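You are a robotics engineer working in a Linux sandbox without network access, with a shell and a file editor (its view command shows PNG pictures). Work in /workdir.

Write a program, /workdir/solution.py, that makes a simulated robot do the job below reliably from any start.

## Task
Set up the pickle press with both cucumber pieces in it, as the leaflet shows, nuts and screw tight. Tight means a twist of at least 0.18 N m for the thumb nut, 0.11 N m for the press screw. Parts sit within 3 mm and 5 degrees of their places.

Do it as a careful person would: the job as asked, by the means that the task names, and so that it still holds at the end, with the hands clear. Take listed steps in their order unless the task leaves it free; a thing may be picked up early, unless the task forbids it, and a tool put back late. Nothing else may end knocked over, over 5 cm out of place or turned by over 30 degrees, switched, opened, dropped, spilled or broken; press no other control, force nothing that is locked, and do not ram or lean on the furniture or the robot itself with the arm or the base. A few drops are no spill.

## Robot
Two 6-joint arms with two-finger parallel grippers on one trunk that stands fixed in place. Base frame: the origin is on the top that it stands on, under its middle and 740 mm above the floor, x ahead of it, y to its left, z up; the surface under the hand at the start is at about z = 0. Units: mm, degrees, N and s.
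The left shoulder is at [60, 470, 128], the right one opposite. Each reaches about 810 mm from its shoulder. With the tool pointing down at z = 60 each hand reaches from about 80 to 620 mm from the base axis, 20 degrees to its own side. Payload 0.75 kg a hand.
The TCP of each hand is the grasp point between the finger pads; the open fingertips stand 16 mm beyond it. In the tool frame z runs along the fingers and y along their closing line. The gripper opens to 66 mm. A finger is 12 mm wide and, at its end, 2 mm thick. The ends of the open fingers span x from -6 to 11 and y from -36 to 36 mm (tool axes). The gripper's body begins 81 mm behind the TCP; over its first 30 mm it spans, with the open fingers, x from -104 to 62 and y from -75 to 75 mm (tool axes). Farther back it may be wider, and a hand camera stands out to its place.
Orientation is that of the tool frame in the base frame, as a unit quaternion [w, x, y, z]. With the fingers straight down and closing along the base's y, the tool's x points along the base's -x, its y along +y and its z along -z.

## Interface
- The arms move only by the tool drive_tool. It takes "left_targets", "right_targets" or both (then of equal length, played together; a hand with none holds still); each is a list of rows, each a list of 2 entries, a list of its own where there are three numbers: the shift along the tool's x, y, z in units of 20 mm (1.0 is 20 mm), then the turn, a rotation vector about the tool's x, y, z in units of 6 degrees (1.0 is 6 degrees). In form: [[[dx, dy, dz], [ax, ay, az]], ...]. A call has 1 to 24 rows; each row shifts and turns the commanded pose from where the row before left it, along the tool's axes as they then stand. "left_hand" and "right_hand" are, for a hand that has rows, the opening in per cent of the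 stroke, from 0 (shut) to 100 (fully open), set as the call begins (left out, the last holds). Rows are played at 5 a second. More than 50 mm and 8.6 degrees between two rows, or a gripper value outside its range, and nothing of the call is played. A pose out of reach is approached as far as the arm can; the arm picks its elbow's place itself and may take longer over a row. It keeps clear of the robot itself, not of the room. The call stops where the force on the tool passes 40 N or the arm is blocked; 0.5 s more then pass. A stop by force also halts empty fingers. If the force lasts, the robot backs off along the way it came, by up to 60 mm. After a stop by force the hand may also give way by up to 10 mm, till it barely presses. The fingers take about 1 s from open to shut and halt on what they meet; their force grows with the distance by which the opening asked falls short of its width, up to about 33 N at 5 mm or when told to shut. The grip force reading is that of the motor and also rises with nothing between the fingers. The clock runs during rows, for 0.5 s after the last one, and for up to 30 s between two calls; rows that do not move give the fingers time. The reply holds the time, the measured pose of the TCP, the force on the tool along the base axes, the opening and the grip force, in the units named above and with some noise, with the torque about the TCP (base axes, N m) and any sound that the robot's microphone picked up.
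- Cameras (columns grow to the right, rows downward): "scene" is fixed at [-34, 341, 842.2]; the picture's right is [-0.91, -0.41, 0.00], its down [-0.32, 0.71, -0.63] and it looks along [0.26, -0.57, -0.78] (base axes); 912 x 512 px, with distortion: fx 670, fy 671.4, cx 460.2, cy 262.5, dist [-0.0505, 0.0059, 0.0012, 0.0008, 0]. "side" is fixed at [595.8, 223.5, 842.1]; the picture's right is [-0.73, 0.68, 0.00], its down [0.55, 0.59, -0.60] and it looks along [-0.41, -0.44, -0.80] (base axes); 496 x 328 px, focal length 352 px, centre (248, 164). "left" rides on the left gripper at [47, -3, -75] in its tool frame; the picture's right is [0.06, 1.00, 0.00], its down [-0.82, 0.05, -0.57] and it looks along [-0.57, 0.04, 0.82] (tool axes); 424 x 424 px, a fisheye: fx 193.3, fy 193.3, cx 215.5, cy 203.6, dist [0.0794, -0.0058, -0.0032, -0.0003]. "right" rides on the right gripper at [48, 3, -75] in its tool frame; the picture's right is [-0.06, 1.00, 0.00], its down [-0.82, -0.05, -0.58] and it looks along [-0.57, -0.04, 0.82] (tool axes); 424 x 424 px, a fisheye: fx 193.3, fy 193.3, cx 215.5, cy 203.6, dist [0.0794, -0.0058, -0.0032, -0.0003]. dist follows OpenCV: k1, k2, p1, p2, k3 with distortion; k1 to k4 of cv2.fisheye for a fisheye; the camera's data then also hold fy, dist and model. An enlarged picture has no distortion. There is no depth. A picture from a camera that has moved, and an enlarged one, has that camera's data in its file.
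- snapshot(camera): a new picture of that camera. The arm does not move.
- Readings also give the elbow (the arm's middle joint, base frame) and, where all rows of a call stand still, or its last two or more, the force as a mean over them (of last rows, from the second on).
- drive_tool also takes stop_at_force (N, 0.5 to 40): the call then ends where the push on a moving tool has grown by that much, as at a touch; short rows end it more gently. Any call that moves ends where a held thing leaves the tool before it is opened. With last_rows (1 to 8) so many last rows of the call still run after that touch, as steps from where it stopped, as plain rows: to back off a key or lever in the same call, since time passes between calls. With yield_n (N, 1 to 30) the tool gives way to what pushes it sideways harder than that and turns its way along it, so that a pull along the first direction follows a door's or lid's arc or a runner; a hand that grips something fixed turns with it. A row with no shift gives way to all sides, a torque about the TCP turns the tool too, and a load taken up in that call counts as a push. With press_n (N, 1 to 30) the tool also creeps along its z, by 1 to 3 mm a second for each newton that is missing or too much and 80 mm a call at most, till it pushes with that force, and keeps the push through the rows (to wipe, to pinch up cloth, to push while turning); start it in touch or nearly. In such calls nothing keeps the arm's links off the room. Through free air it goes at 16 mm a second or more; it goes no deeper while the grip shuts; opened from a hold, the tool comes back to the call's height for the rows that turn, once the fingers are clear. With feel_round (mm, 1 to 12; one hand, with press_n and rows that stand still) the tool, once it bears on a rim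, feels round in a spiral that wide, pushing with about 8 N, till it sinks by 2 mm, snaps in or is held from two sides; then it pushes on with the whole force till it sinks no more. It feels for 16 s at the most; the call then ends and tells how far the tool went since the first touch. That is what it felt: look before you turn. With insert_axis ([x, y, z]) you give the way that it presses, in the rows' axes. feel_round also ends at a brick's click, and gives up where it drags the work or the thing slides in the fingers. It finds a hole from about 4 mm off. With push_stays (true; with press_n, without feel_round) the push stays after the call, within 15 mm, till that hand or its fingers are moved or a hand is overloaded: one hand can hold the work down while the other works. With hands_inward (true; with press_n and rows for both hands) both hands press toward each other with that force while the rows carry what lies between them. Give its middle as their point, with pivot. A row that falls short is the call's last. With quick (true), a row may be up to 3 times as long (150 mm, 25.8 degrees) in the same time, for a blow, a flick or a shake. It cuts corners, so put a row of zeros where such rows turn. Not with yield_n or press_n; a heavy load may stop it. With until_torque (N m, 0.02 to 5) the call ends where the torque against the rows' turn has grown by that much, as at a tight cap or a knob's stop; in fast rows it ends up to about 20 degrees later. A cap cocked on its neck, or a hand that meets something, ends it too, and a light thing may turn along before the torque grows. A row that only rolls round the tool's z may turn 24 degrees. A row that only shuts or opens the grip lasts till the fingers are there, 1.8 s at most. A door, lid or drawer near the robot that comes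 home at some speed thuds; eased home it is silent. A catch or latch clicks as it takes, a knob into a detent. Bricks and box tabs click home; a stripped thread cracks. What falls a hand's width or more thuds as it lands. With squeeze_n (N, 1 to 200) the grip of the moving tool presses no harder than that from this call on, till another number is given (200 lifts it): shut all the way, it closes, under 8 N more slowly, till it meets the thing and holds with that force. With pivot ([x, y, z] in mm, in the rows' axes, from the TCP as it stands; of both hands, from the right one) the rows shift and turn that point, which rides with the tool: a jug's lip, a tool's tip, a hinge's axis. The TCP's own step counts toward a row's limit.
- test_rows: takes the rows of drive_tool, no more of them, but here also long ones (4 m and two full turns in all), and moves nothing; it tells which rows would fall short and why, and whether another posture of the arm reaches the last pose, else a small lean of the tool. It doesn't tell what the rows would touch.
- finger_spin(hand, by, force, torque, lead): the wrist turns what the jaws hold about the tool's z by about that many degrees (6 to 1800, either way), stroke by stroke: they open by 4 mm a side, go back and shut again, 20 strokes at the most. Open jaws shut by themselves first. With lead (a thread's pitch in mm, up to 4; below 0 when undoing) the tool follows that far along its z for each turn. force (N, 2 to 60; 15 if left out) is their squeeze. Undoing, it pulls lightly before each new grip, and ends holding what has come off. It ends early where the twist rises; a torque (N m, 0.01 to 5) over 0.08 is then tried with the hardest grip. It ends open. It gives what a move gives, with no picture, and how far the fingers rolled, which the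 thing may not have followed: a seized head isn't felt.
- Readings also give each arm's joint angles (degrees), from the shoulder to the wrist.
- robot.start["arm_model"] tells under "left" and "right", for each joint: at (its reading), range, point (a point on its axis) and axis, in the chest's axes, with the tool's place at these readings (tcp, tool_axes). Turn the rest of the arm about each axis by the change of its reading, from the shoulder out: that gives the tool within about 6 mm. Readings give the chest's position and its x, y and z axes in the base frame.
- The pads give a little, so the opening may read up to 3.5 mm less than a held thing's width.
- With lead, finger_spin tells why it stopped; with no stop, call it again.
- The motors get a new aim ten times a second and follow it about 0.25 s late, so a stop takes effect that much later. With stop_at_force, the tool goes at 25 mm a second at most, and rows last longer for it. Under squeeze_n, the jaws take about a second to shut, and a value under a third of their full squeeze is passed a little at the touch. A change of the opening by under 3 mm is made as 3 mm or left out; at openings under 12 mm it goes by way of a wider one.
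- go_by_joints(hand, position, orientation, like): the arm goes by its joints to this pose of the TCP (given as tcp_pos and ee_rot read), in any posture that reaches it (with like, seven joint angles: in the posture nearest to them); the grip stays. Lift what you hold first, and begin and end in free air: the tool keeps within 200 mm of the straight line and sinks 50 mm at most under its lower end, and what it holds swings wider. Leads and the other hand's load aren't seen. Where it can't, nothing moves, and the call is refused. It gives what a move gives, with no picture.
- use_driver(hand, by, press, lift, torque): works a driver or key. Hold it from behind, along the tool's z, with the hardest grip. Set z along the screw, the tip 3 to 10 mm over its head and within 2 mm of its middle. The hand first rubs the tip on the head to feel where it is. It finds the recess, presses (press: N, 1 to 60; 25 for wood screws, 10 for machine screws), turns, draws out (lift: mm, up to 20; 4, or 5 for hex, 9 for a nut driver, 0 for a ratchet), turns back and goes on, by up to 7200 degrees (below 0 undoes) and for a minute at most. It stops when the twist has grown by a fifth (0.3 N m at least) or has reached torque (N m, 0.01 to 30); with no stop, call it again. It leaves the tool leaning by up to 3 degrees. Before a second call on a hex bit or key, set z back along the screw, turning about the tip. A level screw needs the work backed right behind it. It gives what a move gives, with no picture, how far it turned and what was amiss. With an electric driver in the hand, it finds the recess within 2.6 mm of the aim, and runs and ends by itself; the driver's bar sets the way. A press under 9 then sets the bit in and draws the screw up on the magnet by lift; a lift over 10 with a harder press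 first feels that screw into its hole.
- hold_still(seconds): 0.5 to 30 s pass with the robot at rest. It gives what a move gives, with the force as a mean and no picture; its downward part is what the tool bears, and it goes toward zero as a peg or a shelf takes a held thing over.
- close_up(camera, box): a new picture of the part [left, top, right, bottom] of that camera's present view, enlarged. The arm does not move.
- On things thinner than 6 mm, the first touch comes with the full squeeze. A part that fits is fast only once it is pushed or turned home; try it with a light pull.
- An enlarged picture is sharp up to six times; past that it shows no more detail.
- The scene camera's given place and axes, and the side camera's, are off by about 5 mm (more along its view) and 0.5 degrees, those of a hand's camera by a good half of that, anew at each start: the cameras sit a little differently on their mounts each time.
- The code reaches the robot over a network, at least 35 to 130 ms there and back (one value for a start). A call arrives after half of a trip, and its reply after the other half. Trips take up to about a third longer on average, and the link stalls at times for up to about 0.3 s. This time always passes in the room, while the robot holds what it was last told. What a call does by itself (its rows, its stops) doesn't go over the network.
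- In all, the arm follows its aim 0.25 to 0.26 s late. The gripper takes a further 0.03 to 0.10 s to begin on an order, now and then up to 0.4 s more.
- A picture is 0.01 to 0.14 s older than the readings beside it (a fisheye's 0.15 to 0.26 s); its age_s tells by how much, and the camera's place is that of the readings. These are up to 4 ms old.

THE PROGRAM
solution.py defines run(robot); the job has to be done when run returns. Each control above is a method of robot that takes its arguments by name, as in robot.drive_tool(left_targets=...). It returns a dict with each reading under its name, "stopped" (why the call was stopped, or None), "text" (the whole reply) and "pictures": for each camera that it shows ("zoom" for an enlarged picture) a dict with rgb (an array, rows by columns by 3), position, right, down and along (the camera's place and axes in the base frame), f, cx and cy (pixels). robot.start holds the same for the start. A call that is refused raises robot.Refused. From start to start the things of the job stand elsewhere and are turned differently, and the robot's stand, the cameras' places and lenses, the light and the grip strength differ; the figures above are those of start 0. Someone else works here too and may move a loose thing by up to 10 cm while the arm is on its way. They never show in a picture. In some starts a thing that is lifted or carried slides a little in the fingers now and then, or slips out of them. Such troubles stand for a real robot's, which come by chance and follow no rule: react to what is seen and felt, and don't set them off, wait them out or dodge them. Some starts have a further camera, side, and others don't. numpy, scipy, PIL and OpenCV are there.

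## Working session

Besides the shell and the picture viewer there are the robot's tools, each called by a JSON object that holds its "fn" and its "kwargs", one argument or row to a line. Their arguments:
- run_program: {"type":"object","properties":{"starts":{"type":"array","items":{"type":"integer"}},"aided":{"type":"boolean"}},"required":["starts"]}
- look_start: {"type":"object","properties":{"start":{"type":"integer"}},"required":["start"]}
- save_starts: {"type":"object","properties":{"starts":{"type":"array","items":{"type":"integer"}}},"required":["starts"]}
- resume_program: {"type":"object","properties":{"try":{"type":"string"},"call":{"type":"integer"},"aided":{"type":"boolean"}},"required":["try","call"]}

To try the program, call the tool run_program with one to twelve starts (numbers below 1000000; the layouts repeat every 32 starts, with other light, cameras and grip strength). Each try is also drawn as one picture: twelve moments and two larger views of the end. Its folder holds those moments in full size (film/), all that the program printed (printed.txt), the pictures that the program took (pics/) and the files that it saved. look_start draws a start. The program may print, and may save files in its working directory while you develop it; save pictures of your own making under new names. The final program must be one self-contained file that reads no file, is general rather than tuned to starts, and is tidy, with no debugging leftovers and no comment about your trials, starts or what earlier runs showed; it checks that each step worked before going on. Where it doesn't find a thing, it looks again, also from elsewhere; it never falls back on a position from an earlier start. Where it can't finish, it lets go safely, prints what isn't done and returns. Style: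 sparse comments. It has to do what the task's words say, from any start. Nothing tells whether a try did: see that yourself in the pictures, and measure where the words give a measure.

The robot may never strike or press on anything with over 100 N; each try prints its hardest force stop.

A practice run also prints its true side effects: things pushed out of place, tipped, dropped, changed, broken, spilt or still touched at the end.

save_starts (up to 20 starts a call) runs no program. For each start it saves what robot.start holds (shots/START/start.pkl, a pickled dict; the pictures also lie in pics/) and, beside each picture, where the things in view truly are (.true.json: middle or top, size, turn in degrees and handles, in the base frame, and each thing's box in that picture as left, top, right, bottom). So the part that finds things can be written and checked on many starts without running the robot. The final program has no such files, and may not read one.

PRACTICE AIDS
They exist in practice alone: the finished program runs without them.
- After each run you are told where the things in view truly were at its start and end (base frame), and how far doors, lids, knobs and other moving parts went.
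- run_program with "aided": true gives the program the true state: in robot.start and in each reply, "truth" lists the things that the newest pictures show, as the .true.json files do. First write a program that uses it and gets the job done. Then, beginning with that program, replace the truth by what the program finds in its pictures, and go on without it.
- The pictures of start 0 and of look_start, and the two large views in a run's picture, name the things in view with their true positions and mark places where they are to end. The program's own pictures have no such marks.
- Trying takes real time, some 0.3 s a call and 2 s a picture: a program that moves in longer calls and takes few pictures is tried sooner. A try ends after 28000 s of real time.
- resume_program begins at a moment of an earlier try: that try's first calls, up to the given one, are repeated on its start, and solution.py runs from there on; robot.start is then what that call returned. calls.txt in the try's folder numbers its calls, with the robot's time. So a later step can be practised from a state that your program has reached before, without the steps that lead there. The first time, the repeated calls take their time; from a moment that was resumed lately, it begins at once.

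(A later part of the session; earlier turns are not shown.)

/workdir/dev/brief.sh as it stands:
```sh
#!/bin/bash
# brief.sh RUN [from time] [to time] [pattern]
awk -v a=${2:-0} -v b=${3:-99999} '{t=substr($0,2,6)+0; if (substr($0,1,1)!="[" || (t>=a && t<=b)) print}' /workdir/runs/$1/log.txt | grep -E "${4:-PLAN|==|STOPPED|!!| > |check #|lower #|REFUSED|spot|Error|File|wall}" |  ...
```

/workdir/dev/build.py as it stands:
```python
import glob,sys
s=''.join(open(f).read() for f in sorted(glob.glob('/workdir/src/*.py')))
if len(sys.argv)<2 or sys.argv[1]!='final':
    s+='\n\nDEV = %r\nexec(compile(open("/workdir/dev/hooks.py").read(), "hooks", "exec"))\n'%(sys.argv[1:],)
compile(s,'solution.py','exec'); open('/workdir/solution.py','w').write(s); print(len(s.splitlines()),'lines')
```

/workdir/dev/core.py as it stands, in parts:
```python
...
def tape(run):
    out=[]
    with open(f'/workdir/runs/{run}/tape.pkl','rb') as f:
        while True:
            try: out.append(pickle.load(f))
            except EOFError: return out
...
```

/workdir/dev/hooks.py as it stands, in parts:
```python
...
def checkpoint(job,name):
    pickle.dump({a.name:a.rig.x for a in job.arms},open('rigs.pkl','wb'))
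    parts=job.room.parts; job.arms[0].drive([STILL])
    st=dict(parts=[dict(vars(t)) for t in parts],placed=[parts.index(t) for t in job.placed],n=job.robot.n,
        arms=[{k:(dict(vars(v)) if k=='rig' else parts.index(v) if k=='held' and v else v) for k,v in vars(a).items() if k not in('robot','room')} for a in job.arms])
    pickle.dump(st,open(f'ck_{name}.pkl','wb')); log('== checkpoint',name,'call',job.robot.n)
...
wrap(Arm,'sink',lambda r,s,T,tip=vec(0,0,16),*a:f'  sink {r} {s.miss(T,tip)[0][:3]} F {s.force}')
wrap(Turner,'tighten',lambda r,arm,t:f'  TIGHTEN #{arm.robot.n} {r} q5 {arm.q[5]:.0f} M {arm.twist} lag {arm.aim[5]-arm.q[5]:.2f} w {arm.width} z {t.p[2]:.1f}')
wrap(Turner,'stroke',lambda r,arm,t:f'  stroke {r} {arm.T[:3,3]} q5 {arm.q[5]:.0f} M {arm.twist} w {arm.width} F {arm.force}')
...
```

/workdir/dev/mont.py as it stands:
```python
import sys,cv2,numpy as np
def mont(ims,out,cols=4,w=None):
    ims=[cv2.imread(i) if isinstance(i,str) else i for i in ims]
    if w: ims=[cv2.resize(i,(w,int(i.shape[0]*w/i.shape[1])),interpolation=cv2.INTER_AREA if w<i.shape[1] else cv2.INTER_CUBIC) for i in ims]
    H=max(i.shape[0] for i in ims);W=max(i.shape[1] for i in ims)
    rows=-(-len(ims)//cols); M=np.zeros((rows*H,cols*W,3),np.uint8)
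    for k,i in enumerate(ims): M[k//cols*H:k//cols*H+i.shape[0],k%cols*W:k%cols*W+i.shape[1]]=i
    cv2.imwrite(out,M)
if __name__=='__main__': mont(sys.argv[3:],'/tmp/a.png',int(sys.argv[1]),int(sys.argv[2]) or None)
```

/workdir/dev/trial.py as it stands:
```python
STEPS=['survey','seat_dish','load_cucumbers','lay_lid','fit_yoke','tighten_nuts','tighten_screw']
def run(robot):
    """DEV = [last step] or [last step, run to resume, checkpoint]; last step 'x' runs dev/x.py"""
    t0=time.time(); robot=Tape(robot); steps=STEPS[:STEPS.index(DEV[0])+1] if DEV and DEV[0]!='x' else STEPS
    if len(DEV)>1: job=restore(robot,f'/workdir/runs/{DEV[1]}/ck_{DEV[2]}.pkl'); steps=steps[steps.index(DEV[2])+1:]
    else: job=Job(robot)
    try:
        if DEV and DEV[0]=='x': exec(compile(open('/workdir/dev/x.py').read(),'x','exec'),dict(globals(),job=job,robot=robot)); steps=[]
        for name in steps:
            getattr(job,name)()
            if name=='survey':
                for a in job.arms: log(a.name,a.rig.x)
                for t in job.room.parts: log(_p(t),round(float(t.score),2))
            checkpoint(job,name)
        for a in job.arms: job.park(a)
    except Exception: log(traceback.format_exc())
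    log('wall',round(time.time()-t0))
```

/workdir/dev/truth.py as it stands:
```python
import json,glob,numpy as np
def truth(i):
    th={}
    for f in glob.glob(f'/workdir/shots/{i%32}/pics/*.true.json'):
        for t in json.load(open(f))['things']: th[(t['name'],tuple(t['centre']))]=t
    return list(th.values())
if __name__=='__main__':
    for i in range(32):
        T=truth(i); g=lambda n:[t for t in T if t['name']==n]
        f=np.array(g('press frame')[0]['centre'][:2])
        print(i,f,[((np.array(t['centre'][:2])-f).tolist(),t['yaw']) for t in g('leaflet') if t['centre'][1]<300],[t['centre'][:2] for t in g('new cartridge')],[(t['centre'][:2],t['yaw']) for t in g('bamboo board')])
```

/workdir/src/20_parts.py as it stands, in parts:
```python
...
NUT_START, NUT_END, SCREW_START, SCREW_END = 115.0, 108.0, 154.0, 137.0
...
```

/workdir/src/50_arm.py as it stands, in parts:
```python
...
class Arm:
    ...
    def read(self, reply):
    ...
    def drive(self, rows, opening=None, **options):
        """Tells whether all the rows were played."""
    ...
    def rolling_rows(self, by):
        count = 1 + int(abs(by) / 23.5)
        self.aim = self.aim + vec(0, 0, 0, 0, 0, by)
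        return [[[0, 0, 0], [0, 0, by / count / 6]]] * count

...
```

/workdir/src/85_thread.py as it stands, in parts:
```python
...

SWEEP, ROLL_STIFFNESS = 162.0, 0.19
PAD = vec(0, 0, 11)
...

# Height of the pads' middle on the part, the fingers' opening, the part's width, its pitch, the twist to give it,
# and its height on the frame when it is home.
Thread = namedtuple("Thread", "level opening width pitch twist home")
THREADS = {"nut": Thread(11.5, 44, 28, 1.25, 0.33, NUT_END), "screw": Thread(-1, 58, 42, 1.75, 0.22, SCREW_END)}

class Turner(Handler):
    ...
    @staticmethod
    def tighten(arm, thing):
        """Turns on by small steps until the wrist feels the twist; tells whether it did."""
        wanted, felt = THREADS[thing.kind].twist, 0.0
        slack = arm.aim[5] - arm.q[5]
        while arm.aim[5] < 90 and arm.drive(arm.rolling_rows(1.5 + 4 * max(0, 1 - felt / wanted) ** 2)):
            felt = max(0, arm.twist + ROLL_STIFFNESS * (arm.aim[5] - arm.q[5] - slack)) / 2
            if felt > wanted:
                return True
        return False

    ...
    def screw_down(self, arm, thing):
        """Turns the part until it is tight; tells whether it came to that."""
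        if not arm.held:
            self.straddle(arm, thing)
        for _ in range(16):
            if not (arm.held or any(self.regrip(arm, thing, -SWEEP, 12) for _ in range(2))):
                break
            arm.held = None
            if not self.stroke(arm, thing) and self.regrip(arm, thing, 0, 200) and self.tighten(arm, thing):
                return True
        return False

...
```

```bash
cd /workdir && dev/brief.sh 031_start37 0 9999 "PLAN|==|STOPPED|!!| > |check #|lower #|REFUSED|spot|Error|File|wall|stroke|TIGHT|inspect|refit"
```

```text
[650.4] PLAN screw [204.6 -347.97 20.8 ] right final=True cost 10.1 lean 29 G [1.24 0. 4.06] goal [399.5 -122.05 154.53]
[658.7] refit #398 True screw [206.46 -348.18 20.7 ] h-57.4 t90.8 s0.87/99 TRUE [192.0, -330.0, 21.0] 123.0
[661.2] > drive_tool 400 | right hand out of reach, approached as far as the arm can: row 3 (row 3: the arm would meet the robot's body; short by 7.0 mm and 0.0 degrees)
[662.6] !! pick Retry 1336
[662.6] PLAN screw [206.46 -348.18 20.7 ] right final=True cost 11.2 lean 35 G [6.14 -2.24 6.87] goal [399.5 -122.05 154.53]
[666.1] refit #405 True screw [206.64 -348.32 20.8 ] h-57.6 t91.1 s0.88/95 TRUE [192.0, -330.0, 21.0] 123.0
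[681.1] refit #414 True screw [399.47 -122.26 169. ] h100.2 t0.5 s0.80/74 TRUE [398.0, -123.0, 149.0] -153.0
[681.1] inspect #414 w 39.7 off [0.52 0.61 2.25 0.2 -0.62 -0.37] screw [399.47 -122.26 169. ] h100.2 t0.5 s0.80/74 TRUE [398.0, -123.0, 149.0] -153.0
[681.1] refit #414 True yoke [394.34 -115.04 91.13] h87.6 t0.4 s0.65/97 TRUE [392.0, -116.0, 100.0] -92.0
[694.5] lower #424 [0.58 2.04 2.02 -1.41 0.11 1.13] F [-7. -6.1 9.6]
[699.7] refit #429 True yoke [395.29 -115.23 91.11] h87.5 t0.5 s0.75/95 TRUE [392.0, -116.0, 100.0] -92.0
[699.7] refit #429 True screw [394.21 -115.14 153.97] h41.6 t0.4 s0.91/89 TRUE [392.0, -116.0, 133.0] -155.0
[699.7] check #429 [-1.41 -0.3 0.86 0.07 0.01 -0. ]
[704.6] refit #431 True screw [394.29 -115.79 153.8 ] h-27.7 t0.0 s0.79/22 TRUE [392.0, -116.0, 133.0] -155.0
[709.2] refit #434 True screw [395.24 -115.46 153.85] h-13.0 t0.0 s0.80/24 TRUE [392.0, -116.0, 133.0] -155.0
[715.3] stroke True [393.99 -116.36 162.12] q5 161 M 0.04 w 41.0 F [-2.6 -1.7 0.6]
[719.5] refit #438 True screw [395.74 -115.49 151.94] h171.4 t0.0 s0.57/17 TRUE [392.0, -116.0, 130.0] -118.0
[728.2] stroke True [395.46 -113.18 158.41] q5 162 M 0.04 w 40.6 F [1.4 4.4 0.4]
[733.2] refit #444 True screw [396.65 -115.33 149.58] h-143.8 t0.0 s0.57/17 TRUE [393.0, -116.0, 126.0] -80.0
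[739.1] stroke True [395.76 -114.29 155.88] q5 161 M 0.0 w 40.0 F [2. 2.3 1. ]
[743.7] refit #448 False screw [396.65 -115.33 148.01] h-143.8 t0.0 s0.40/12 TRUE [393.0, -115.0, 122.0] -42.0
[750.9] stroke True [394.86 -115.69 152.1 ] q5 161 M 0.03 w 40.3 F [1.3 1.6 2.8]
[755.7] refit #453 False screw [396.65 -115.33 146.45] h-143.8 t0.0 s0.30/9 TRUE [393.0, -115.0, 119.0] -5.0
[760.5] STOPPED drive_tool stopped in row 9 (right hand): the torque grew by the amount asked; the commanded pose is now the measured one
[760.5] stroke False [396.06 -114.98 153.2 ] q5 2 M -0.05 w 40.3 F [0.3 1.3 2.3]
[763.8] refit #459 False screw [396.65 -115.33 145.65] h-143.8 t0.0 s0.32/9 TRUE [394.0, -115.0, 117.0] -149.0
[774.8] TIGHTEN #472 True q5 22 M 0.55 lag 2.54 w 39.4 z 145.6
[779.3] refit #477 True yoke [395.08 -115.07 91.38] h88.0 t0.5 s0.51/41 TRUE [394.0, -115.0, 100.0] -92.0
[779.3] refit #477 True screw [394.88 -115.05 136.19] h40.6 t0.4 s0.85/44 TRUE [394.0, -115.0, 117.0] -172.0
[779.3] check #477 [0.96 0.03 0.14 -0. -0. 0. ]
 File "trial", line 14, in run
 File "hooks", line 63, in checkpoint
_pickle.PicklingError: Can't pickle <class '<run_path>.Grip'>: import of module '<run_path>' failed
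[780.6] wall 101
```

View /workdir/runs/031_start37/film.png

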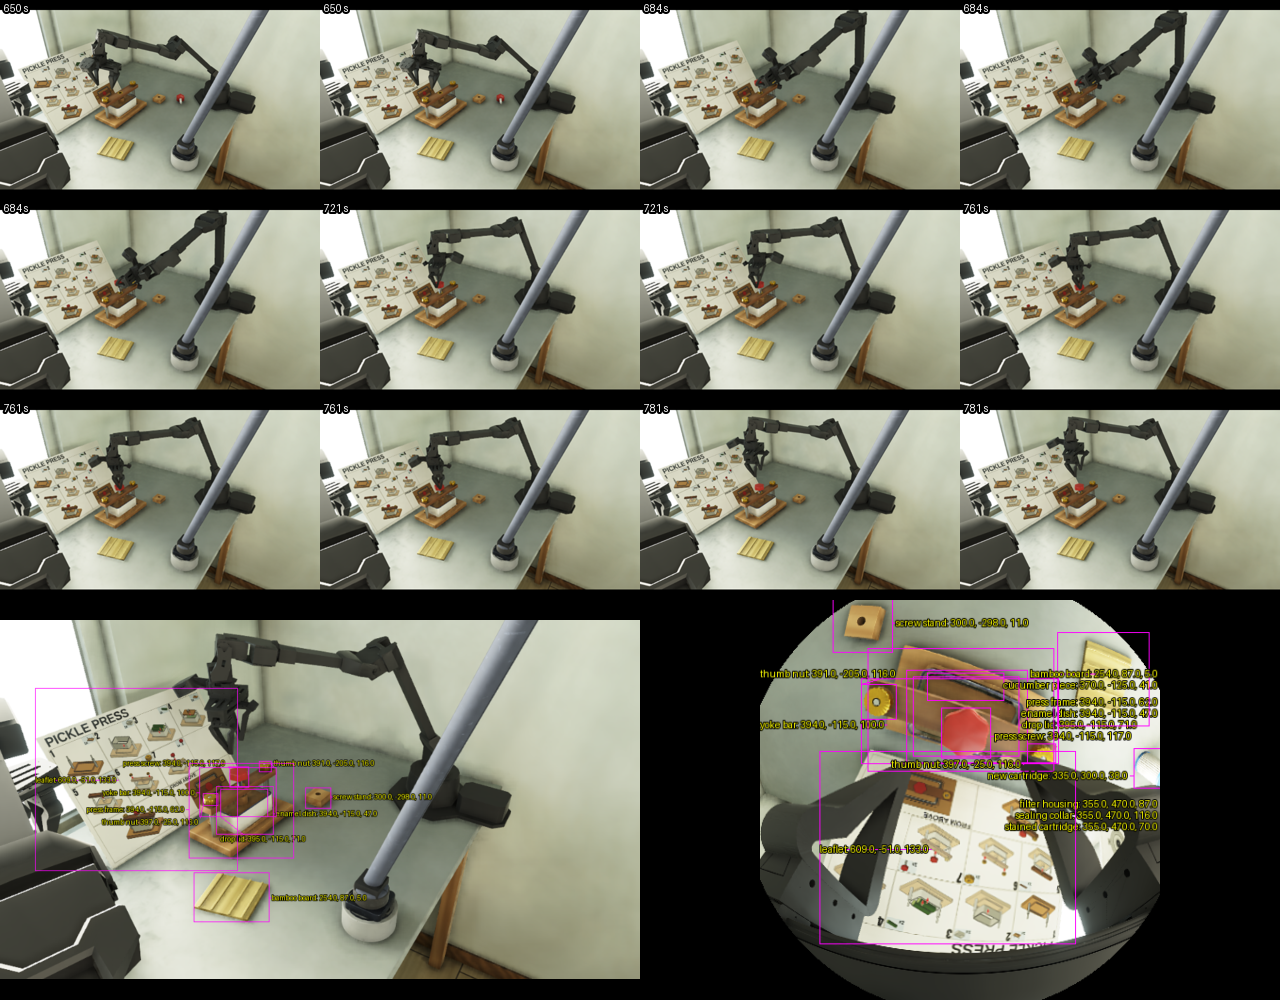

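```bash
cd /workdir && python3 - <<'E'
import sys; sys.path.insert(0,'dev')
from core import *
T=tape('031_start37')
for n,(name,k,r) in enumerate(T[1:],395):
    if 455<=n<=474 and name=='drive_tool':
        rows=np.array(k['right_targets']); print(n,r['time'],len(rows),'roll',round(rows[:,1,2].sum()*6,1),{a:b for a,b in k.items() if a!='right_targets'},'q5',r['right_joint angles'][6],'M',r['right_ft_torque'],'w',r['right_gripper_width'],r['right_finger_force'],'F',r['right_force'],r['right_tcp_pos'])
E
cat runs/031_start37/printed.txt | tail -5; ls runs/031_start37
```

```text
455 760.5 14 roll 323.7 {'until_torque': 0.12} q5 2.1 M [-0.02, -0.24, -0.05] w 40.3 9.2 F [0.3, 1.3, 2.3] [394.4, -115.8, 154.4]
456 761.7 2 roll 0 {'right_hand': 87.87878787878788} q5 -0.1 M [0.06, -0.11, 0.01] w 58.2 0.1 F [0.6, -0.1, -0.1] [394.0, -116.0, 154.5]
458 763.8 4 roll 0.1 {'right_hand': 87.87878787878788} q5 -0.1 M [-0.1, 0.12, 0.0] w 58.2 0.1 F [2.8, 3.5, 0.8] [394.7, -115.6, 154.7]
460 765.5 3 roll 0.0 {'squeeze_n': 200, 'right_hand': 0.0} q5 -0.1 M [0.02, -0.08, -0.03] w 39.4 33.2 F [-1.1, -1.4, 6.5] [394.6, -115.5, 154.7]
461 766.3 1 roll 5.5 {} q5 4.7 M [-0.01, -0.02, 0.13] w 39.4 32.5 F [-0.3, 0.7, 5.6] [394.6, -115.5, 154.7]
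462 767.1 1 roll 2.1 {} q5 7.0 M [0.05, -0.05, 0.12] w 39.4 32.6 F [-0.3, -1.7, 5.0] [394.6, -115.5, 154.7]
463 767.8 1 roll 2.5 {} q5 9.2 M [0.07, 0.01, 0.16] w 39.4 32.7 F [-0.9, -0.1, 5.3] [394.7, -115.6, 154.6]
464 768.6 1 roll 1.8 {} q5 10.9 M [0.21, -0.02, 0.13] w 39.4 32.9 F [-2.0, -1.9, 3.1] [394.7, -115.6, 154.6]
465 769.4 1 roll 1.9 {} q5 12.8 M [0.23, -0.06, 0.21] w 39.4 33.1 F [-4.3, -5.0, 2.0] [394.7, -115.6, 154.6]
466 770.1 1 roll 1.5 {} q5 14.5 M [0.43, -0.07, 0.24] w 39.4 33.1 F [-4.2, -5.7, 1.7] [394.7, -115.6, 154.6]
467 770.9 1 roll 1.6 {} q5 16.1 M [0.47, 0.03, 0.26] w 39.4 33.0 F [-4.1, -6.0, 1.1] [394.8, -115.6, 154.6]
468 771.7 1 roll 1.5 {} q5 17.5 M [0.29, 0.35, 0.19] w 39.4 33.1 F [0.0, -1.4, 8.1] [394.8, -115.6, 154.5]
469 772.5 1 roll 1.6 {} q5 19.0 M [0.21, 0.42, 0.17] w 39.4 32.9 F [2.6, 1.9, 13.0] [394.8, -115.6, 154.5]
470 773.2 1 roll 1.6 {} q5 20.5 M [0.19, 0.45, 0.22] w 39.4 32.8 F [1.2, 0.1, 11.4] [394.8, -115.6, 154.5]
471 774.0 1 roll 1.5 {} q5 22.2 M [-0.09, 0.39, 0.2] w 39.4 33.3 F [4.0, 2.7, 13.4] [394.8, -115.7, 154.4]
472 774.8 1 roll 1.6 {} q5 22.3 M [0.23, 0.12, 0.55] w 39.4 33.2 F [-0.6, -1.5, 7.4] [394.8, -115.7, 154.5]
473 776.0 2 roll 0 {'right_hand': 90.9090909090909} q5 24.5 M [0.02, -0.02, 0.03] w 59.5 0.0 F [-0.7, -1.2, 0.9] [395.1, -115.8, 152.3]
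474 777.7 6 roll -0.3 {} q5 24.7 M [0.08, -0.1, 0.0] w 59.5 0.0 F [-6.8, -5.9, -3.6] [396.6, -115.3, 200.9]
base.txt
calls.txt
ck_tighten_screw.pkl
film
film.png
friction.txt
log.txt
pics
printed.txt
rigs.pkl
solution.py
tape.pkl
```

```bash
cd /workdir && python3 - <<'E'
p='src/85_thread.py'; s=open(p).read()
s=s.replace("""# Height of the pads' middle on the part, the fingers' opening, the part's width, its pitch, the twist to give it,
# and its height on the frame when it is home.
Thread = namedtuple("Thread", "level opening width pitch twist home")
THREADS = {"nut": Thread(11.5, 44, 28, 1.25, 0.33, NUT_END), "screw": Thread(-1, 58, 42, 1.75, 0.22, SCREW_END)}""",
"""# Height of the pads' middle on the part, the fingers' opening, the part's width, its pitch, and its height when home.
Thread = namedtuple("Thread", "level opening width pitch home")
THREADS = {"nut": Thread(11.5, 44, 28, 1.25, NUT_END), "screw": Thread(0, 58, 42, 4.0, SCREW_END)}""")
s=s.replace("SWEEP, ROLL_STIFFNESS = 162.0, 0.19","SWEEP, ROLL_STIFFNESS, TIGHT = 162.0, 0.19, 0.32")
s=s.replace("""        wanted, felt = THREADS[thing.kind].twist, 0.0
        slack = arm.aim[5] - arm.q[5]
        while arm.aim[5] < 90 and arm.drive(arm.rolling_rows(1.5 + 4 * max(0, 1 - felt / wanted) ** 2)):""",
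"""        felt, slack = 0.0, arm.aim[5] - arm.q[5]
        while arm.aim[5] < 90 and arm.drive(arm.rolling_rows(1.1 + 2 * (1 - felt / TIGHT) ** 2)):""")
s=s.replace("if felt > wanted:","if felt > TIGHT:").replace("def tighten(arm, thing):","def tighten(arm):").replace("self.tighten(arm, thing)","self.tighten(arm)")
open(p,'w').write(s)
p='dev/hooks.py'; s=open(p).read()
s=s.replace("if k not in('robot','room')","if k not in('robot','room','grip')")
s=s.replace("lambda r,arm,t:f'  TIGHTEN #{arm.robot.n} {r} q5 {arm.q[5]:.0f} M {arm.twist} lag {arm.aim[5]-arm.q[5]:.2f} w {arm.width} z {t.p[2]:.1f}'","lambda r,arm:f'  TIGHTEN #{arm.robot.n} {r} q5 {arm.q[5]:.0f} M {arm.twist} lag {arm.aim[5]-arm.q[5]:.2f} w {arm.width}'")
open(p,'w').write(s)
E
python3 dev/build.py
(nohup sh -c 'for i in $(seq 1 60); do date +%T; top -b -n 2 -d 5 | tail -n +8 | grep -v " 0.0 " | tail -8 | cut -c1-90; sleep 25; done' > /tmp/top.log 2>&1 &)
```

```text
1676 lines
```

{"fn": "run_program", "kwargs": {
  "starts": [64,65,66,67],
  "aided": true
}}

```text
start 64: the program ran to its end; ended at 686 s after 386 calls; force stops 0; side effects: none; picture: runs/032_start64/film.png
truly, at the start (base frame, mm): enamel dish middle [412.0, 57.0, 25.0], turned 92.0 degrees; cucumber piece middle [198.0, -187.0, 15.0], turned -81.0 degrees; cucumber piece middle [219.0, -11.0, 21.0], turned -105.0 degrees; drop lid middle [370.0, -448.0, 15.0], turned 161.0 degrees; yoke bar middle [269.0, -195.0, 8.0], turned -83.0 degrees; thumb nut middle [164.0, -303.0, 8.0], turned -12.0 degrees; thumb nut middle [148.0, -366.0, 8.0], turned 79.0 degrees; press screw middle [388.0, -335.0, 21.0], turned -5.0 degrees; bamboo board middle [189.0, -3.0, 5.0], turned -105.0 degrees; press frame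 middle [395.0, -170.0, 62.0], turned -90.0 degrees; new cartridge middle [335.0, 250.0, 38.0], turned 90.0 degrees; screw stand middle [300.0, -348.0, 11.0], turned -90.0 degrees; leaflet middle [582.0, -160.0, 133.0], turned -92.0 degrees; lock knob middle [355.0, 420.0, 159.0], turned -90.0 degrees; sealing collar middle [355.0, 420.0, 116.0], turned -90.0 degrees
truly, at the end (base frame, mm): enamel dish middle [396.0, -161.0, 47.0], turned 91.0 degrees; cucumber piece middle [419.0, -158.0, 41.0], turned -89.0 degrees; cucumber piece middle [376.0, -159.0, 41.0], turned -90.0 degrees; drop lid middle [396.0, -160.0, 71.0], turned -89.0 degrees; yoke bar middle [396.0, -161.0, 100.0], turned -89.0 degrees; thumb nut middle [394.0, -72.0, 116.0], turned -26.0 degrees; thumb nut middle [396.0, -252.0, 116.0], turned -67.0 degrees; press screw middle [396.0, -161.0, 117.0], turned -122.0 degrees; lock knob middle [355.0, 420.0, 159.0], turned -90.0 degrees; filter housing middle [355.0, 420.0, 87.0], turned 90.0 degrees; stained cartridge middle [355.0, 420.0, 70.0], turned 90.0 degrees; screw stand middle [300.0, -348.0, 11.0], turned -90.0 degrees; new cartridge middle [335.0, 250.0, 38.0], turned 90.0 degrees; steel tray middle [335.0, 610.0, 14.0], turned -90.0 degrees; press frame middle [395.0, -162.0, 62.0], turned -89.0 degrees; leaflet middle [614.0, 450.0, 133.0], turned -90.0 degrees

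start 65: the program ran to its end; ended at 926 s after 569 calls; force stops 0; side effects: none; picture: runs/032_start65/film.png
truly, at the start (base frame, mm): enamel dish middle [323.0, 177.0, 25.0], turned -119.0 degrees; cucumber piece middle [42.0, 169.0, 18.0], turned -164.0 degrees; cucumber piece middle [152.0, 192.0, 22.0], turned -39.0 degrees; drop lid middle [340.0, -340.0, 15.0], turned -84.0 degrees; yoke bar middle [126.0, 14.0, 8.0], turned 65.0 degrees; thumb nut middle [158.0, -370.0, 8.0], turned -143.0 degrees; thumb nut middle [13.0, -309.0, 8.0], turned -44.0 degrees; press screw middle [79.0, -168.0, 21.0], turned -45.0 degrees; leaflet middle [517.0, -62.0, 133.0], turned -91.0 degrees; new cartridge middle [235.0, 350.0, 38.0], turned 90.0 degrees; press frame middle [295.0, -70.0, 62.0], turned -90.0 degrees; bamboo board middle [133.0, 215.0, 5.0], turned -53.0 degrees; screw stand middle [200.0, -248.0, 11.0], turned -90.0 degrees; lock knob middle [255.0, 520.0, 159.0], turned -117.0 degrees; filter housing middle [256.0, 521.0, 87.0], turned 107.0 degrees; stained cartridge middle [255.0, 520.0, 70.0], turned 90.0 degrees
truly, at the end (base frame, mm): enamel dish middle [292.0, -64.0, 47.0], turned -92.0 degrees; cucumber piece middle [268.0, -62.0, 41.0], turned -92.0 degrees; cucumber piece middle [315.0, -65.0, 41.0], turned -91.0 degrees; drop lid middle [292.0, -64.0, 71.0], turned -92.0 degrees; yoke bar middle [292.0, -63.0, 100.0], turned 88.0 degrees; thumb nut middle [297.0, 27.0, 116.0], turned -119.0 degrees; thumb nut middle [289.0, -153.0, 116.0], turned 146.0 degrees; press screw middle [292.0, -63.0, 117.0], turned -91.0 degrees; lock knob middle [255.0, 520.0, 159.0], turned -117.0 degrees; filter housing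 middle [256.0, 521.0, 87.0], turned 107.0 degrees; stained cartridge middle [255.0, 520.0, 70.0], turned 90.0 degrees; new cartridge middle [235.0, 350.0, 38.0], turned 90.0 degrees; screw stand middle [200.0, -248.0, 11.0], turned -90.0 degrees; leaflet middle [514.0, 550.0, 133.0], turned -90.0 degrees; bamboo board middle [133.0, 215.0, 5.0], turned -53.0 degrees; press frame middle [293.0, -63.0, 62.0], turned -92.0 degrees

start 66: the program ran to its end; ended at 689 s after 429 calls; force stops 0; side effects: none; picture: runs/032_start66/film.png
truly, at the start (base frame, mm): enamel dish middle [359.0, 136.0, 25.0], turned -88.0 degrees; cucumber piece middle [26.0, 130.0, 15.0], turned 152.0 degrees; cucumber piece middle [293.0, 252.0, 15.0], turned -162.0 degrees; drop lid middle [425.0, -290.0, 15.0], turned -7.0 degrees; yoke bar middle [222.0, -81.0, 8.0], turned -78.0 degrees; thumb nut middle [103.0, -110.0, 8.0], turned -40.0 degrees; thumb nut middle [233.0, -362.0, 8.0], turned -5.0 degrees; press screw middle [147.0, -254.0, 21.0], turned 162.0 degrees; press frame middle [345.0, -70.0, 62.0], turned -90.0 degrees; screw stand middle [250.0, -248.0, 11.0], turned -90.0 degrees; bamboo board middle [225.0, 145.0, 5.0], turned -90.0 degrees; leaflet middle [549.0, 14.0, 133.0], turned -86.0 degrees; new cartridge middle [285.0, 350.0, 38.0], turned 90.0 degrees; lock knob middle [305.0, 520.0, 159.0], turned -90.0 degrees; sealing collar middle [305.0, 520.0, 116.0], turned -90.0 degrees; filter housing middle [305.0, 520.0, 87.0], turned 90.0 degrees
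truly, at the end (base frame, mm): enamel dish middle [373.0, -72.0, 47.0], turned -103.0 degrees; cucumber piece middle [354.0, -65.0, 41.0], turned 75.0 degrees; cucumber piece middle [394.0, -80.0, 41.0], turned 77.0 degrees; drop lid middle [374.0, -72.0, 71.0], turned 78.0 degrees; yoke bar middle [372.0, -72.0, 100.0], turned -103.0 degrees; thumb nut middle [391.0, 16.0, 120.0], turned -112.0 degrees; thumb nut middle [352.0, -160.0, 116.0], turned -25.0 degrees; press screw middle [147.0, -254.0, 21.0], turned 162.0 degrees; lock knob middle [305.0, 520.0, 159.0], turned -90.0 degrees; sealing collar middle [305.0, 520.0, 116.0], turned -90.0 degrees; filter housing middle [305.0, 520.0, 87.0], turned 90.0 degrees; new cartridge middle [285.0, 350.0, 38.0], turned 90.0 degrees; stained cartridge middle [305.0, 520.0, 70.0], turned 90.0 degrees; press frame middle [372.0, -72.0, 62.0], turned -103.0 degrees; leaflet middle [557.0, 14.0, 133.0], turned -86.0 degrees; screw stand middle [250.0, -248.0, 11.0], turned -90.0 degrees

start 67: the program ran to its end; ended at 512 s after 283 calls; force stops 0; side effects: none; picture: runs/032_start67/film.png
truly, at the start (base frame, mm): enamel dish middle [447.0, 219.0, 25.0], turned 10.0 degrees; cucumber piece middle [245.0, 263.0, 15.0], turned -2.0 degrees; cucumber piece middle [350.0, 109.0, 15.0], turned 171.0 degrees; drop lid middle [298.0, -360.0, 15.0], turned 17.0 degrees; yoke bar middle [235.0, -72.0, 8.0], turned -90.0 degrees; thumb nut middle [133.0, -34.0, 8.0], turned 127.0 degrees; thumb nut middle [103.0, -342.0, 8.0], turned 59.0 degrees; press screw middle [128.0, -222.0, 21.0], turned 118.0 degrees; press frame middle [345.0, -70.0, 62.0], turned -90.0 degrees; screw stand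 middle [250.0, -248.0, 11.0], turned -90.0 degrees; bamboo board middle [225.0, 145.0, 5.0], turned -90.0 degrees; leaflet middle [552.0, -112.0, 133.0], turned -90.0 degrees; new cartridge middle [285.0, 350.0, 38.0], turned 90.0 degrees; lock knob middle [305.0, 520.0, 159.0], turned -90.0 degrees
truly, at the end (base frame, mm): enamel dish middle [348.0, -69.0, 47.0], turned -90.0 degrees; cucumber piece middle [324.0, -67.0, 41.0], turned -90.0 degrees; cucumber piece middle [371.0, -67.0, 41.0], turned 90.0 degrees; drop lid middle [349.0, -68.0, 71.0], turned 90.0 degrees; yoke bar middle [348.0, -69.0, 100.0], turned -90.0 degrees; thumb nut middle [347.0, -160.0, 116.0], turned 67.0 degrees; thumb nut middle [134.0, -97.0, 8.0], turned 65.0 degrees; press screw middle [128.0, -222.0, 21.0], turned 118.0 degrees; lock knob middle [305.0, 520.0, 159.0], turned -90.0 degrees; filter housing middle [305.0, 520.0, 87.0], turned 90.0 degrees; stained cartridge middle [305.0, 520.0, 70.0], turned 90.0 degrees; new cartridge middle [285.0, 350.0, 38.0], turned 90.0 degrees; press frame middle [347.0, -70.0, 62.0], turned -90.0 degrees; screw stand middle [250.0, -248.0, 11.0], turned -90.0 degrees; bamboo board middle [225.0, 145.0, 5.0], turned -90.0 degrees; leaflet middle [564.0, 550.0, 133.0], turned -90.0 degrees
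```

```bash
cd /workdir; for s in 64 65; do echo "--- $s"; dev/brief.sh 032_start$s 0 9999 "PLAN|==|STOPPED|!!| > |check #|REFUSED|spot|Error|File|wall|TIGHT" | grep -v "torque grew" | cut -c1-150; done; head -40 /tmp/top.log
```

```text
--- 64
[118.8] == checkpoint survey call 50
[118.8] PLAN dish [411.49 55.7 -0.13] right final=True cost 5.0 lean 16 G [-3.31 41. 42.98] goal [393.91 -170.81 21.72]
[152.0] check #73 [-0.41 0.4 0.11 -0.06 -0.02 -0.02]
[153.6] == checkpoint seat_dish call 74
[153.6] PLAN cucumber [196.23 -187.33 14.23] right final=True cost 1.6 lean 1 G [-9. 0. -0.] goal [410.85 -170.7 45.42]
[185.8] check #93 [0.46 1.37 -5.14 0.7 -2.19 0.2 ]
[185.8] PLAN cucumber [218.6 -10.43 20.35] right final=True cost 8.4 lean 0 G [-9. 0. -0.] goal [375.89 -169.86 44.3 ]
[227.2] check #119 [-2.31 2.93 -5.36 -0.07 -3.18 -0.02]
[228.7] == checkpoint load_cucumbers call 120
[228.7] PLAN lid [367.31 -449.09 -0.11] right final=True cost 0.8 lean 0 G [0. -0. 28.] goal [393.59 -170.44 55.75]
[262.4] check #142 [0.55 0.96 0.07 0.18 -0.07 0.04]
[263.7] == checkpoint lay_lid call 143
[263.7] PLAN yoke [266.9 -195.64 -0.46] right final=True cost 1.0 lean 0 G [20. 0. 19.] goal [394.15 -170.68 91.54]
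[297.1] check #168 [0.09 0.84 0.5 -0.09 -0.01 0.09]
[298.6] == checkpoint fit_yoke call 169
[298.6] PLAN nut [161.84 -302.95 -0.07] right final=True cost 3.6 lean 4 G [0.42 0.72 21.33] goal [394.63 -81.04 114.59]
[422.0] TIGHTEN #235 True q5 10 M 0.33 lag 1.70 w 25.9
[426.7] check #240 [-0.21 0.03 0.93 0.01 -0.01 -0. ]
[426.7] PLAN nut [144.85 -365.48 -0.03] right final=False cost 23.1 lean 28 G [2.82 4.88 22.12] goal [205. -300. 0.]
[434.7] spot #243 True nut [202.12 -394.03 -0. ] h0.0 t0.0 s0.00/0 TRUE [205.0, -395.0, 8.0] 86.0
[434.7] !! pick Retry 1324
[434.7] PLAN nut [202.12 -394.03 -0. ] right final=True cost 8.7 lean 4 G [0.84 -0. 21.33] goal [388.66 -258.45 114.45]
[560.4] TIGHTEN #308 True q5 12 M 0.28 lag 1.41 w 21.1
[565.1] check #313 [0.51 0.66 0.95 0. 0. 0. ]
[566.4] == checkpoint tighten_nuts call 314
[566.4] PLAN screw [364.77 -333.97 21.83] right final=True cost 2.2 lean 29 G [1.24 0. 4.06] goal [394.14 -162.14 153.17]
[604.5] check #339 [-1.17 0.52 -0.27 -0. 0.03 0. ]
[676.9] TIGHTEN #379 True q5 14 M 0.6 lag 2.56 w 40.3
[681.4] check #384 [2.49 0.32 -2.43 -0.43 0.27 -90.12]
[682.9] == checkpoint tighten_screw call 385
[685.8] wall 774
--- 65
[110.0] == checkpoint survey call 49
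[110.0] PLAN dish [319.38 172.94 0.84] left final=True cost 1.1 lean 0 G [0. 41. 42.] goal [290.04 -73.32 22.26]
[140.2] check #69 [-0.66 -0.64 0.03 0.02 -0.04 0.13]
[141.3] == checkpoint seat_dish call 70
[141.3] PLAN cucumber [150.25 190.9 22.14] left final=True cost 5.2 lean 0 G [-9. -0. 0.] goal [307. -74.72 46.16]
[185.1] check #95 [-0.07 1.6 -6.25 -0.45 0.04 0.57]
[185.1] PLAN cucumber [39.85 169.4 17.2 ] left final=True cost 12.7 lean 11 G [-9.98 -0. 3.31] goal [272.78 -74.69 46.34]
[233.0] check #121 [-8.4 -8.82 -3.65 8.37 -0.42 -2.89]
[234.4] == checkpoint load_cucumbers call 122
[234.4] PLAN lid [332.09 -343.85 0.31] right final=True cost 1.0 lean 0 G [-0. 0. 28.] goal [290.28 -70.68 56.65]
[273.4] check #148 [-0.3 -0.1 -0.01 0.12 -0.08 0.09]
[274.7] == checkpoint lay_lid call 149
[274.7] PLAN yoke [121.49 13.17 -0.03] right final=True cost 0.5 lean 0 G [20. 0. 19.] goal [289.73 -74.16 92.57]
[305.4] check #171 [-0.46 -0.26 0.24 -0.09 -0.01 0.08]
[306.7] == checkpoint fit_yoke call 172
[306.7] PLAN nut [149.42 -371.61 -0.19] right final=False cost 27.7 lean 28 G [2.82 4.88 22.12] goal [230. -375. 0.]
[330.1] PLAN nut [230. -375. 0.] right final=True cost 0.1 lean 0 G [-0. -0. 21.] goal [291.29 15.96 115.22]
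[444.2] TIGHTEN #247 True q5 5 M 0.33 lag 1.77 w 25.9
[448.7] check #252 [-0.22 -0.02 0.06 -0.01 -0. -0. ]
[448.7] PLAN nut [6.24 -309.11 -0.03] right final=False cost 19.9 lean 16 G [0.57 3.26 21.98] goal [155. -150. 0.]
[476.8] PLAN nut [155. -150. 0.] right final=True cost 0.2 lean 0 G [-0. -0. 21.] goal [281.23 -158.72 116.15]
[588.4] TIGHTEN #331 True q5 18 M 0.33 lag 1.74 w 25.9
[592.9] check #336 [0.03 0.36 -0.67 -0. 0.01 0. ]
[594.0] == checkpoint tighten_nuts call 337
[594.0] PLAN screw [57.72 -153.75 19.63] right final=True cost 10.6 lean 33 G [6.14 -2.24 6.87] goal [285.62 -69.91 155.43]
[697.5] PLAN screw [155. 0. 21.] right final=True cost 1.4 lean 28 G [1.24 0. 4.06] goal [285.86 -68.63 153.47]
[701.2] spot #411 True screw [148.36 -15.18 20.98] h80.6 t67.6 s0.28/32 TRUE [153.0, -32.0, 16.0] -120.0
[701.2] !! pick Retry 1324
[701.2] PLAN screw [148.36 -15.18 20.98] right final=True cost 1.3 lean 6 G [1.24 0. 4.06] goal [285.86 -68.63 153.47]
[813.3] PLAN screw [155. -50. 21.] right final=True cost 1.4 lean 28 G [1.24 0. 4.06] goal [286.02 -68.58 153.51]
[816.7] spot #496 True screw [162.35 -45.29 21.18] h87.2 t90.4 s0.40/42 TRUE [167.0, -65.0, 21.0] -1.0
[816.7] !! pick Retry 1324
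[816.7] PLAN screw [162.35 -45.29 21.18] right final=True cost 1.3 lean 28 G [1.24 0. 4.06] goal [286.02 -68.58 153.51]
[844.4] check #518 [1.11 -1.13 0.13 -0. 0.07 -0. ]
[917.4] TIGHTEN #562 True q5 20 M 0.71 lag 2.56 w 39.5
[921.7] check #567 [-0.14 3.79 0.15 0. -0. -0. ]
[923.1] == checkpoint tighten_screw call 568
[926.3] wall 1027
22:30:37
Tasks: 82 total, 1 running, 81 sleep, 0 d-sleep, 0 stopped, 0 zombie
MiB Mem :   3984.7 total,   3670.5 free,    301.2 used,    234.9 buff/cache     

  PID USER      PR  NI    VIRT    RES    SHR S  %CPU  %MEM     TIME+ COMMAND
  439 root      20   0   22028  16316   5556 S   1.2   0.4   1:44.92 python3.13
    1 root      10 -10   66836  13924   9916 S   0.4   0.3   0:50.86 process_a+
 5362 agent     20   0    8452   5696   3424 R   0.2   0.1   0:00.01 top

22:31:07
 5381 agent     20   0  506540 127596  53208 S  11.0   3.1   0:02.95 python3.13
    1 root      10 -10   72584  18628   9916 S   1.2   0.5   0:51.23 process_a+
  439 root      20   0   22028  16316   5556 S   1.2   0.4   1:45.23 python3.13
 5378 agent     20   0   19232  15532   8760 S   0.8   0.4   0:00.25 python3.13
 5394 agent     20   0   19200  15472   8728 S   0.8   0.4   0:00.22 python3.13
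 5402 agent     20   0   19000  15284   8752 S   0.8   0.4   0:00.23 python3.13
 5386 agent     20   0   19432  15688   8728 S   0.6   0.4   0:00.24 python3.13

22:31:37
    1 root      10 -10   71028  17096   9916 S   1.0   0.4   0:51.58 process_a+
  439 root      20   0   22028  16316   5556 S   0.8   0.4   1:45.54 python3.13
 5386 agent     20   0   19432  15692   8728 S   0.6   0.4   0:00.47 python3.13
 5402 agent     20   0   19000  15364   8752 S   0.6   0.4   0:00.47 python3.13
 5378 agent     20   0   19232  15540   8760 S   0.4   0.4   0:00.52 python3.13
 5394 agent     20   0   19200  15476   8728 S   0.4   0.4   0:00.46 python3.13
 5418 agent     20   0    8452   5708   3432 R   0.2   0.1   0:00.01 top

22:32:08
 5389 agent     20   0  591552 213132  53372 R   4.0   5.2   0:09.89 python3.13
 5386 agent     20   0   19432  15696   8728 S   1.2   0.4   0:00.67 python3.13
    1 root      10 -10   71712  17812   9916 S   1.0   0.4   0:51.90 process_a+
  439 root      20   0   22028  16316   5556 S   1.0   0.4   1:45.86 python3.13
 5394 agent     20   0   19200  15480   8728 S   0.8   0.4   0:00.64 python3.13
 5402 agent     20   0   19000  15368   8752 S   0.6   0.4   0:00.69 python3.13
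 5378 agent     20   0   19232  15544   8760 S   0.4   0.4   0:00.73 python3.13

22:32:38
 5397 agent     20   0  651860 273744  53384 R  38.1   6.7   0:18.58 python3.13
 5381 agent     20   0  668804 290560  53400 R  37.9   7.1   0:23.22 python3.13
 5389 agent     20   0  654452 276304  53500 R  31.3   6.8   0:19.85 python3.13
```

```bash
cd /workdir && dev/brief.sh 032_start66 295 9999 "PLAN|==|STOPPED|!!| > |check #|REFUSED|spot|Error|File|wall|TIGHT|stroke|lower|refit.*nut" | cut -c1-170 | tail -75
```

```text
[315.3] lower #169 [-0.19 -0.88 0.53 -0.26 0.4 0.01] F [6. 5.7 1.8]
[319.8] check #174 [0.1 -0.39 0.31 -0.07 -0. -0.16]
[321.1] == checkpoint fit_yoke call 175
[321.1] PLAN nut [236.67 -361.28 -0.28] right final=True cost 0.1 lean 0 G [-0. -0. 21.] goal [345.63 -159.23 115.32]
[329.4] refit #178 True nut [237.12 -361.28 -0.27] h-12.3 t0.0 s0.96/77 TRUE [233.0, -362.0, 8.0] -5.0
[342.8] refit #188 True nut [360.57 -143.65 147. ] h0.0 t0.8 s0.90/57 TRUE [359.0, -145.0, 155.0] 5.0
[355.5] lower #198 [0.08 0.65 -0.44 -1.13 1.15 0.27] F [-1.2 -1.9 4.8]
[358.3] stroke True [345.69 -159.92 134.25] q5 161 M 0.03 w 25.8 F [3.3 -0.6 1.2]
[362.5] refit #201 True nut [345.68 -162.18 114.4 ] h-0.0 t0.0 s0.85/34 TRUE [343.0, -163.0, 123.0] -148.0
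[369.6] stroke True [345.5 -161.37 135.62] q5 161 M 0.0 w 26.2 F [-0.4 0.5 2.6]
[373.8] refit #206 True nut [345.13 -162.57 112.69] h-0.0 t0.0 s0.88/35 TRUE [343.0, -163.0, 122.0] -112.0
[381.1] stroke True [345.02 -162.33 133.54] q5 161 M 0.04 w 26.2 F [2.7 1.9 5.5]
[386.1] refit #211 True nut [344.98 -162.72 111.44] h-0.0 t0.0 s0.88/35 TRUE [343.0, -163.0, 120.0] -76.0
[392.0] stroke True [345.31 -161.65 132.62] q5 161 M 0.03 w 26.2 F [0.4 -0.2 2.6]
[396.4] refit #215 True nut [344.97 -162.52 110.68] h-0.0 t0.0 s0.85/34 TRUE [343.0, -163.0, 119.0] -40.0
[403.5] stroke True [343.78 -166.77 131.92] q5 161 M 0.05 w 26.2 F [-6.5 -5. 5.5]
[408.6] refit #220 True nut [344.32 -165.42 109.56] h-0.0 t0.0 s0.82/33 TRUE [342.0, -166.0, 118.0] -5.0
[416.1] stroke True [344.28 -166.03 130.13] q5 161 M 0.04 w 26.2 F [0.4 0.2 7.2]
[421.1] refit #225 True nut [343.99 -165.53 108.32] h-0.0 t0.0 s0.85/34 TRUE [342.0, -166.0, 117.0] 31.0
[427.0] stroke True [344.56 -164.82 128.64] q5 161 M 0.02 w 26.2 F [-3. -3.3 2.4]
[432.0] refit #229 True nut [344.23 -165.61 107.19] h-0.0 t0.0 s0.85/34 TRUE [342.0, -166.0, 116.0] 68.0
[436.5] STOPPED drive_tool stopped in row 6 (right hand): the torque grew by the amount asked; the commanded pose is now the measured one
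[436.5] stroke False [348.94 -169.92 127.87] q5 -67 M -0.07 w 24.7 F [2.5 -0.9 0.7]
[440.5] refit #235 True nut [345.36 -161.9 107.64] h-0.0 t0.0 s0.75/30 TRUE [343.0, -164.0, 116.0] -16.0
[444.9] TIGHTEN #239 True q5 2 M 0.33 lag 1.80 w 26.6
[449.3] refit #244 True nut [344.68 -162.72 108.63] h85.6 t0.1 s0.94/75 TRUE [343.0, -164.0, 116.0] -18.0
[449.3] check #244 [-0.06 -0.18 -0.2 -0. 0.01 0. ]
[449.3] PLAN nut [104.44 -110.41 -0.25] left final=True cost 0.5 lean 0 G [0. 0. 21.] goal [358.37 16.94 116.06]
[462.0] refit #248 True nut [104.04 -108.76 -0.26] h4.2 t0.0 s0.95/76 TRUE [103.0, -110.0, 8.0] -40.0
[475.1] refit #257 True nut [371.07 -1.74 147.5 ] h40.6 t5.2 s0.87/55 TRUE [370.0, -4.0, 155.0] -9.0
[481.4] lower #261 [-0.82 1.2 0.5 1.7 0.95 -0.11] F [0.7 -1.8 8.2]
[483.4] stroke True [359.37 19.6 132.09] q5 161 M 0.05 w 25.1 F [6.2 -9.2 4.9]
[487.8] refit #264 False nut [358.38 18.02 114.64] h40.7 t0.2 s0.33/13 TRUE [354.0, 21.0, 123.0] -170.0
[495.3] STOPPED drive_tool stopped in row 6 (left hand): the torque grew by the amount asked; the commanded pose is now the measured one
[495.3] stroke False [345.25 13.97 137.38] q5 -82 M 0.02 w 15.6 F [0.2 0.6 0.5]
[499.5] refit #272 False nut [358.38 18.02 114.36] h40.7 t0.2 s0.28/11 TRUE [361.0, 23.0, 122.0] 135.0
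[536.2] TIGHTEN #317 False q5 91 M 0.09 lag 0.50 w 27.0
[540.1] refit #319 False nut [358.38 18.02 114.36] h40.7 t0.2 s0.25/10 TRUE [364.0, 22.0, 122.0] 60.0
[547.1] stroke True [363.97 22.49 132.56] q5 161 M 0.0 w 26.2 F [2.2 2.5 -0.2]
[551.3] refit #323 False nut [358.38 18.02 113.24] h40.7 t0.2 s0.23/9 TRUE [361.0, 22.0, 121.0] 105.0
[557.2] STOPPED drive_tool stopped in row 4 (left hand): the held thing left the tool; the commanded pose is now the measured one
[557.2] stroke False [351.51 13.97 138.4 ] q5 -99 M 0.02 w 14.4 F [0.4 -0.7 0.7]
[561.5] refit #330 False nut [358.38 18.02 113.02] h40.7 t0.2 s0.10/4 TRUE [363.0, 23.0, 121.0] 33.0
[597.9] TIGHTEN #375 False q5 91 M 0.15 lag 0.67 w 25.8
[601.5] refit #377 False nut [358.38 18.02 113.02] h40.7 t0.2 s0.25/10 TRUE [363.0, 22.0, 121.0] -44.0
[606.6] STOPPED drive_tool stopped in row 6 (left hand): the held thing left the tool; the commanded pose is now the measured one
[606.6] stroke False [355.7 20.59 134.7 ] q5 -31 M -0.02 w 4.6 F [0.3 -1.1 1. ]
[610.6] refit #383 False nut [358.38 18.02 112.57] h40.7 t0.2 s0.05/2 TRUE [385.0, 15.0, 120.0] -82.0
[618.1] refit #388 False nut [358.38 18.02 112.57] h40.7 t0.2 s0.00/0 TRUE [385.0, 14.0, 120.0] -123.0
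[626.2] refit #393 False nut [358.38 18.02 112.57] h40.7 t0.2 s0.00/0 TRUE [390.0, 15.0, 120.0] -122.0
[637.1] refit #401 False nut [358.38 18.02 112.57] h40.7 t0.2 s0.11/9 TRUE [391.0, 16.0, 120.0] -112.0
[645.1] spot #404 False nut [358.38 18.02 112.57] h40.7 t0.2 s0.11/9 TRUE [391.0, 16.0, 120.0] -112.0
[649.3] spot #406 False nut [358.38 18.02 112.57] h40.7 t0.2 s0.11/9 TRUE [391.0, 16.0, 120.0] -112.0
[655.1] spot #408 False nut [358.38 18.02 112.57] h40.7 t0.2 s0.11/9 TRUE [391.0, 16.0, 120.0] -112.0
[671.7] spot #418 False nut [358.38 18.02 112.57] h40.7 t0.2 s0.11/9 TRUE [391.0, 16.0, 120.0] -112.0
[688.9] spot #429 False nut [358.38 18.02 112.57] h40.7 t0.2 s0.11/9 TRUE [391.0, 16.0, 120.0] -112.0
[688.9] !! check Failed the nut was not found 1300
 File "trial", line 10, in run
 File "solution.py", line 1628, in tighten_nuts
 File "solution.py", line 1461, in bring
 File "solution.py", line 1626, in put
 File "solution.py", line 1551, in fasten
 File "hooks", line 39, in g
 File "solution.py", line 1431, in check
 File "solution.py", line 1300, in search
[688.9] wall 788
```

```bash
cd /workdir && dev/brief.sh 032_start67 400 9999 "PLAN|==|STOPPED|!!| > |check #|REFUSED|spot|Error|File|wall|TIGHT|lower|Failed" | cut -c1-170 | tail -30; awk '/python3.13/ && $6>100000 {c++} /^[0-9][0-9]:/ {print t,c; t=$1; c=0}' /tmp/top.log | tr '\n' ' '; grep python3 /tmp/top.log | sort -k6 -n | tail -2
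```

```text
[444.8] STOPPED drive_tool stopped in row 7 (right hand): the torque grew by the amount asked; the commanded pose is now the measured one
[461.6] TIGHTEN #250 True q5 17 M 0.31 lag 1.66 w 25.9
[466.3] check #255 [-0.15 0.11 -0.03 0.01 0.01 0. ]
[466.3] PLAN nut [100.58 -344.72 -0.13] right final=False cost 23.9 lean 28 G [0.98 5.55 22.12] goal [130. -100. 0.]
[496.9] lower #273 [0.21 0.57 1.36 -1.48 0.22 0.04] F [-1.1 -11.2 18.6]
[499.8] PLAN nut [130. -100. 0.] left final=True cost 0.2 lean 0 G [0. 0. 21.] goal [343.67 17.79 116.1 ]
[505.1] > drive_tool 276 | right hand out of reach, approached as far as the arm can: row 5 (row 5: joint 5 at its end (1 is at the shoulder); short by 27.0 mm and 0.0 de
[506.0] > drive_tool 277 | right hand out of reach, approached as far as the arm can: row 1 (row 1: joint 5 at its end (1 is at the shoulder); short by 10.0 mm and 1.0 de
[508.0] > drive_tool 279 | right hand out of reach, approached as far as the arm can: row 1 (row 1: joint 5 at its end (1 is at the shoulder); short by 11.0 mm and 1.0 de
[508.9] > drive_tool 280 | right hand out of reach, approached as far as the arm can: row 1 (row 1: joint 5 at its end (1 is at the shoulder); short by 10.0 mm and 1.0 de
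[510.9] > drive_tool 282 | right hand out of reach, approached as far as the arm can: row 1 (row 1: joint 5 at its end (1 is at the shoulder); short by 7.0 mm and 1.0 deg
[511.8] > drive_tool 283 | right hand out of reach, approached as far as the arm can: row 1 (row 1: joint 5 at its end (1 is at the shoulder); short by 10.0 mm and 1.0 de
[511.8] !! pick Failed the right arm is held up on its way 974
 File "trial", line 10, in run
 File "solution.py", line 1628, in tighten_nuts
 File "solution.py", line 1458, in bring
 File "hooks", line 39, in g
 File "solution.py", line 1317, in pick
 File "solution.py", line 1260, in use
 File "solution.py", line 1032, in park
 File "solution.py", line 974, in travel
 raise Failed(f"the {self.name} arm is held up on its way")
<run_path>.Failed: the right arm is held up on its way
[511.8] wall 603
  22:30:37 0 22:31:07 1 22:31:37 0 22:32:08 1 22:32:38 4 22:33:09 2 22:33:39 0 22:34:09 4 22:34:40 2 22:35:10 2 22:35:40 1 22:36:11 2 22:36:41 2 22:37:11 2 22:37:41 1 22:38:12 1 22:38:42 3 22:39:12 3 22:39:43 2 22:40:13 2 22:40:43 2 22:41:13 2 22:41:44 2 22:42:14 2 22:42:44 2 22:43:14 2 22:43:45 2 22:44:15 1 22:44:45 1 22:45:16 1 22:45:46 1 22:46:16 1 22:46:46 1 22:47:17 0 22:47:47 1 22:48:17 0 22:48:47 0  5381 agent     20   0  668804 290560  53400 R  37.9   7.1   0:23.22 python3.13
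 5405 agent     20   0  671428 293140  53368 R  29.4   7.2   0:23.59 python3.13
```

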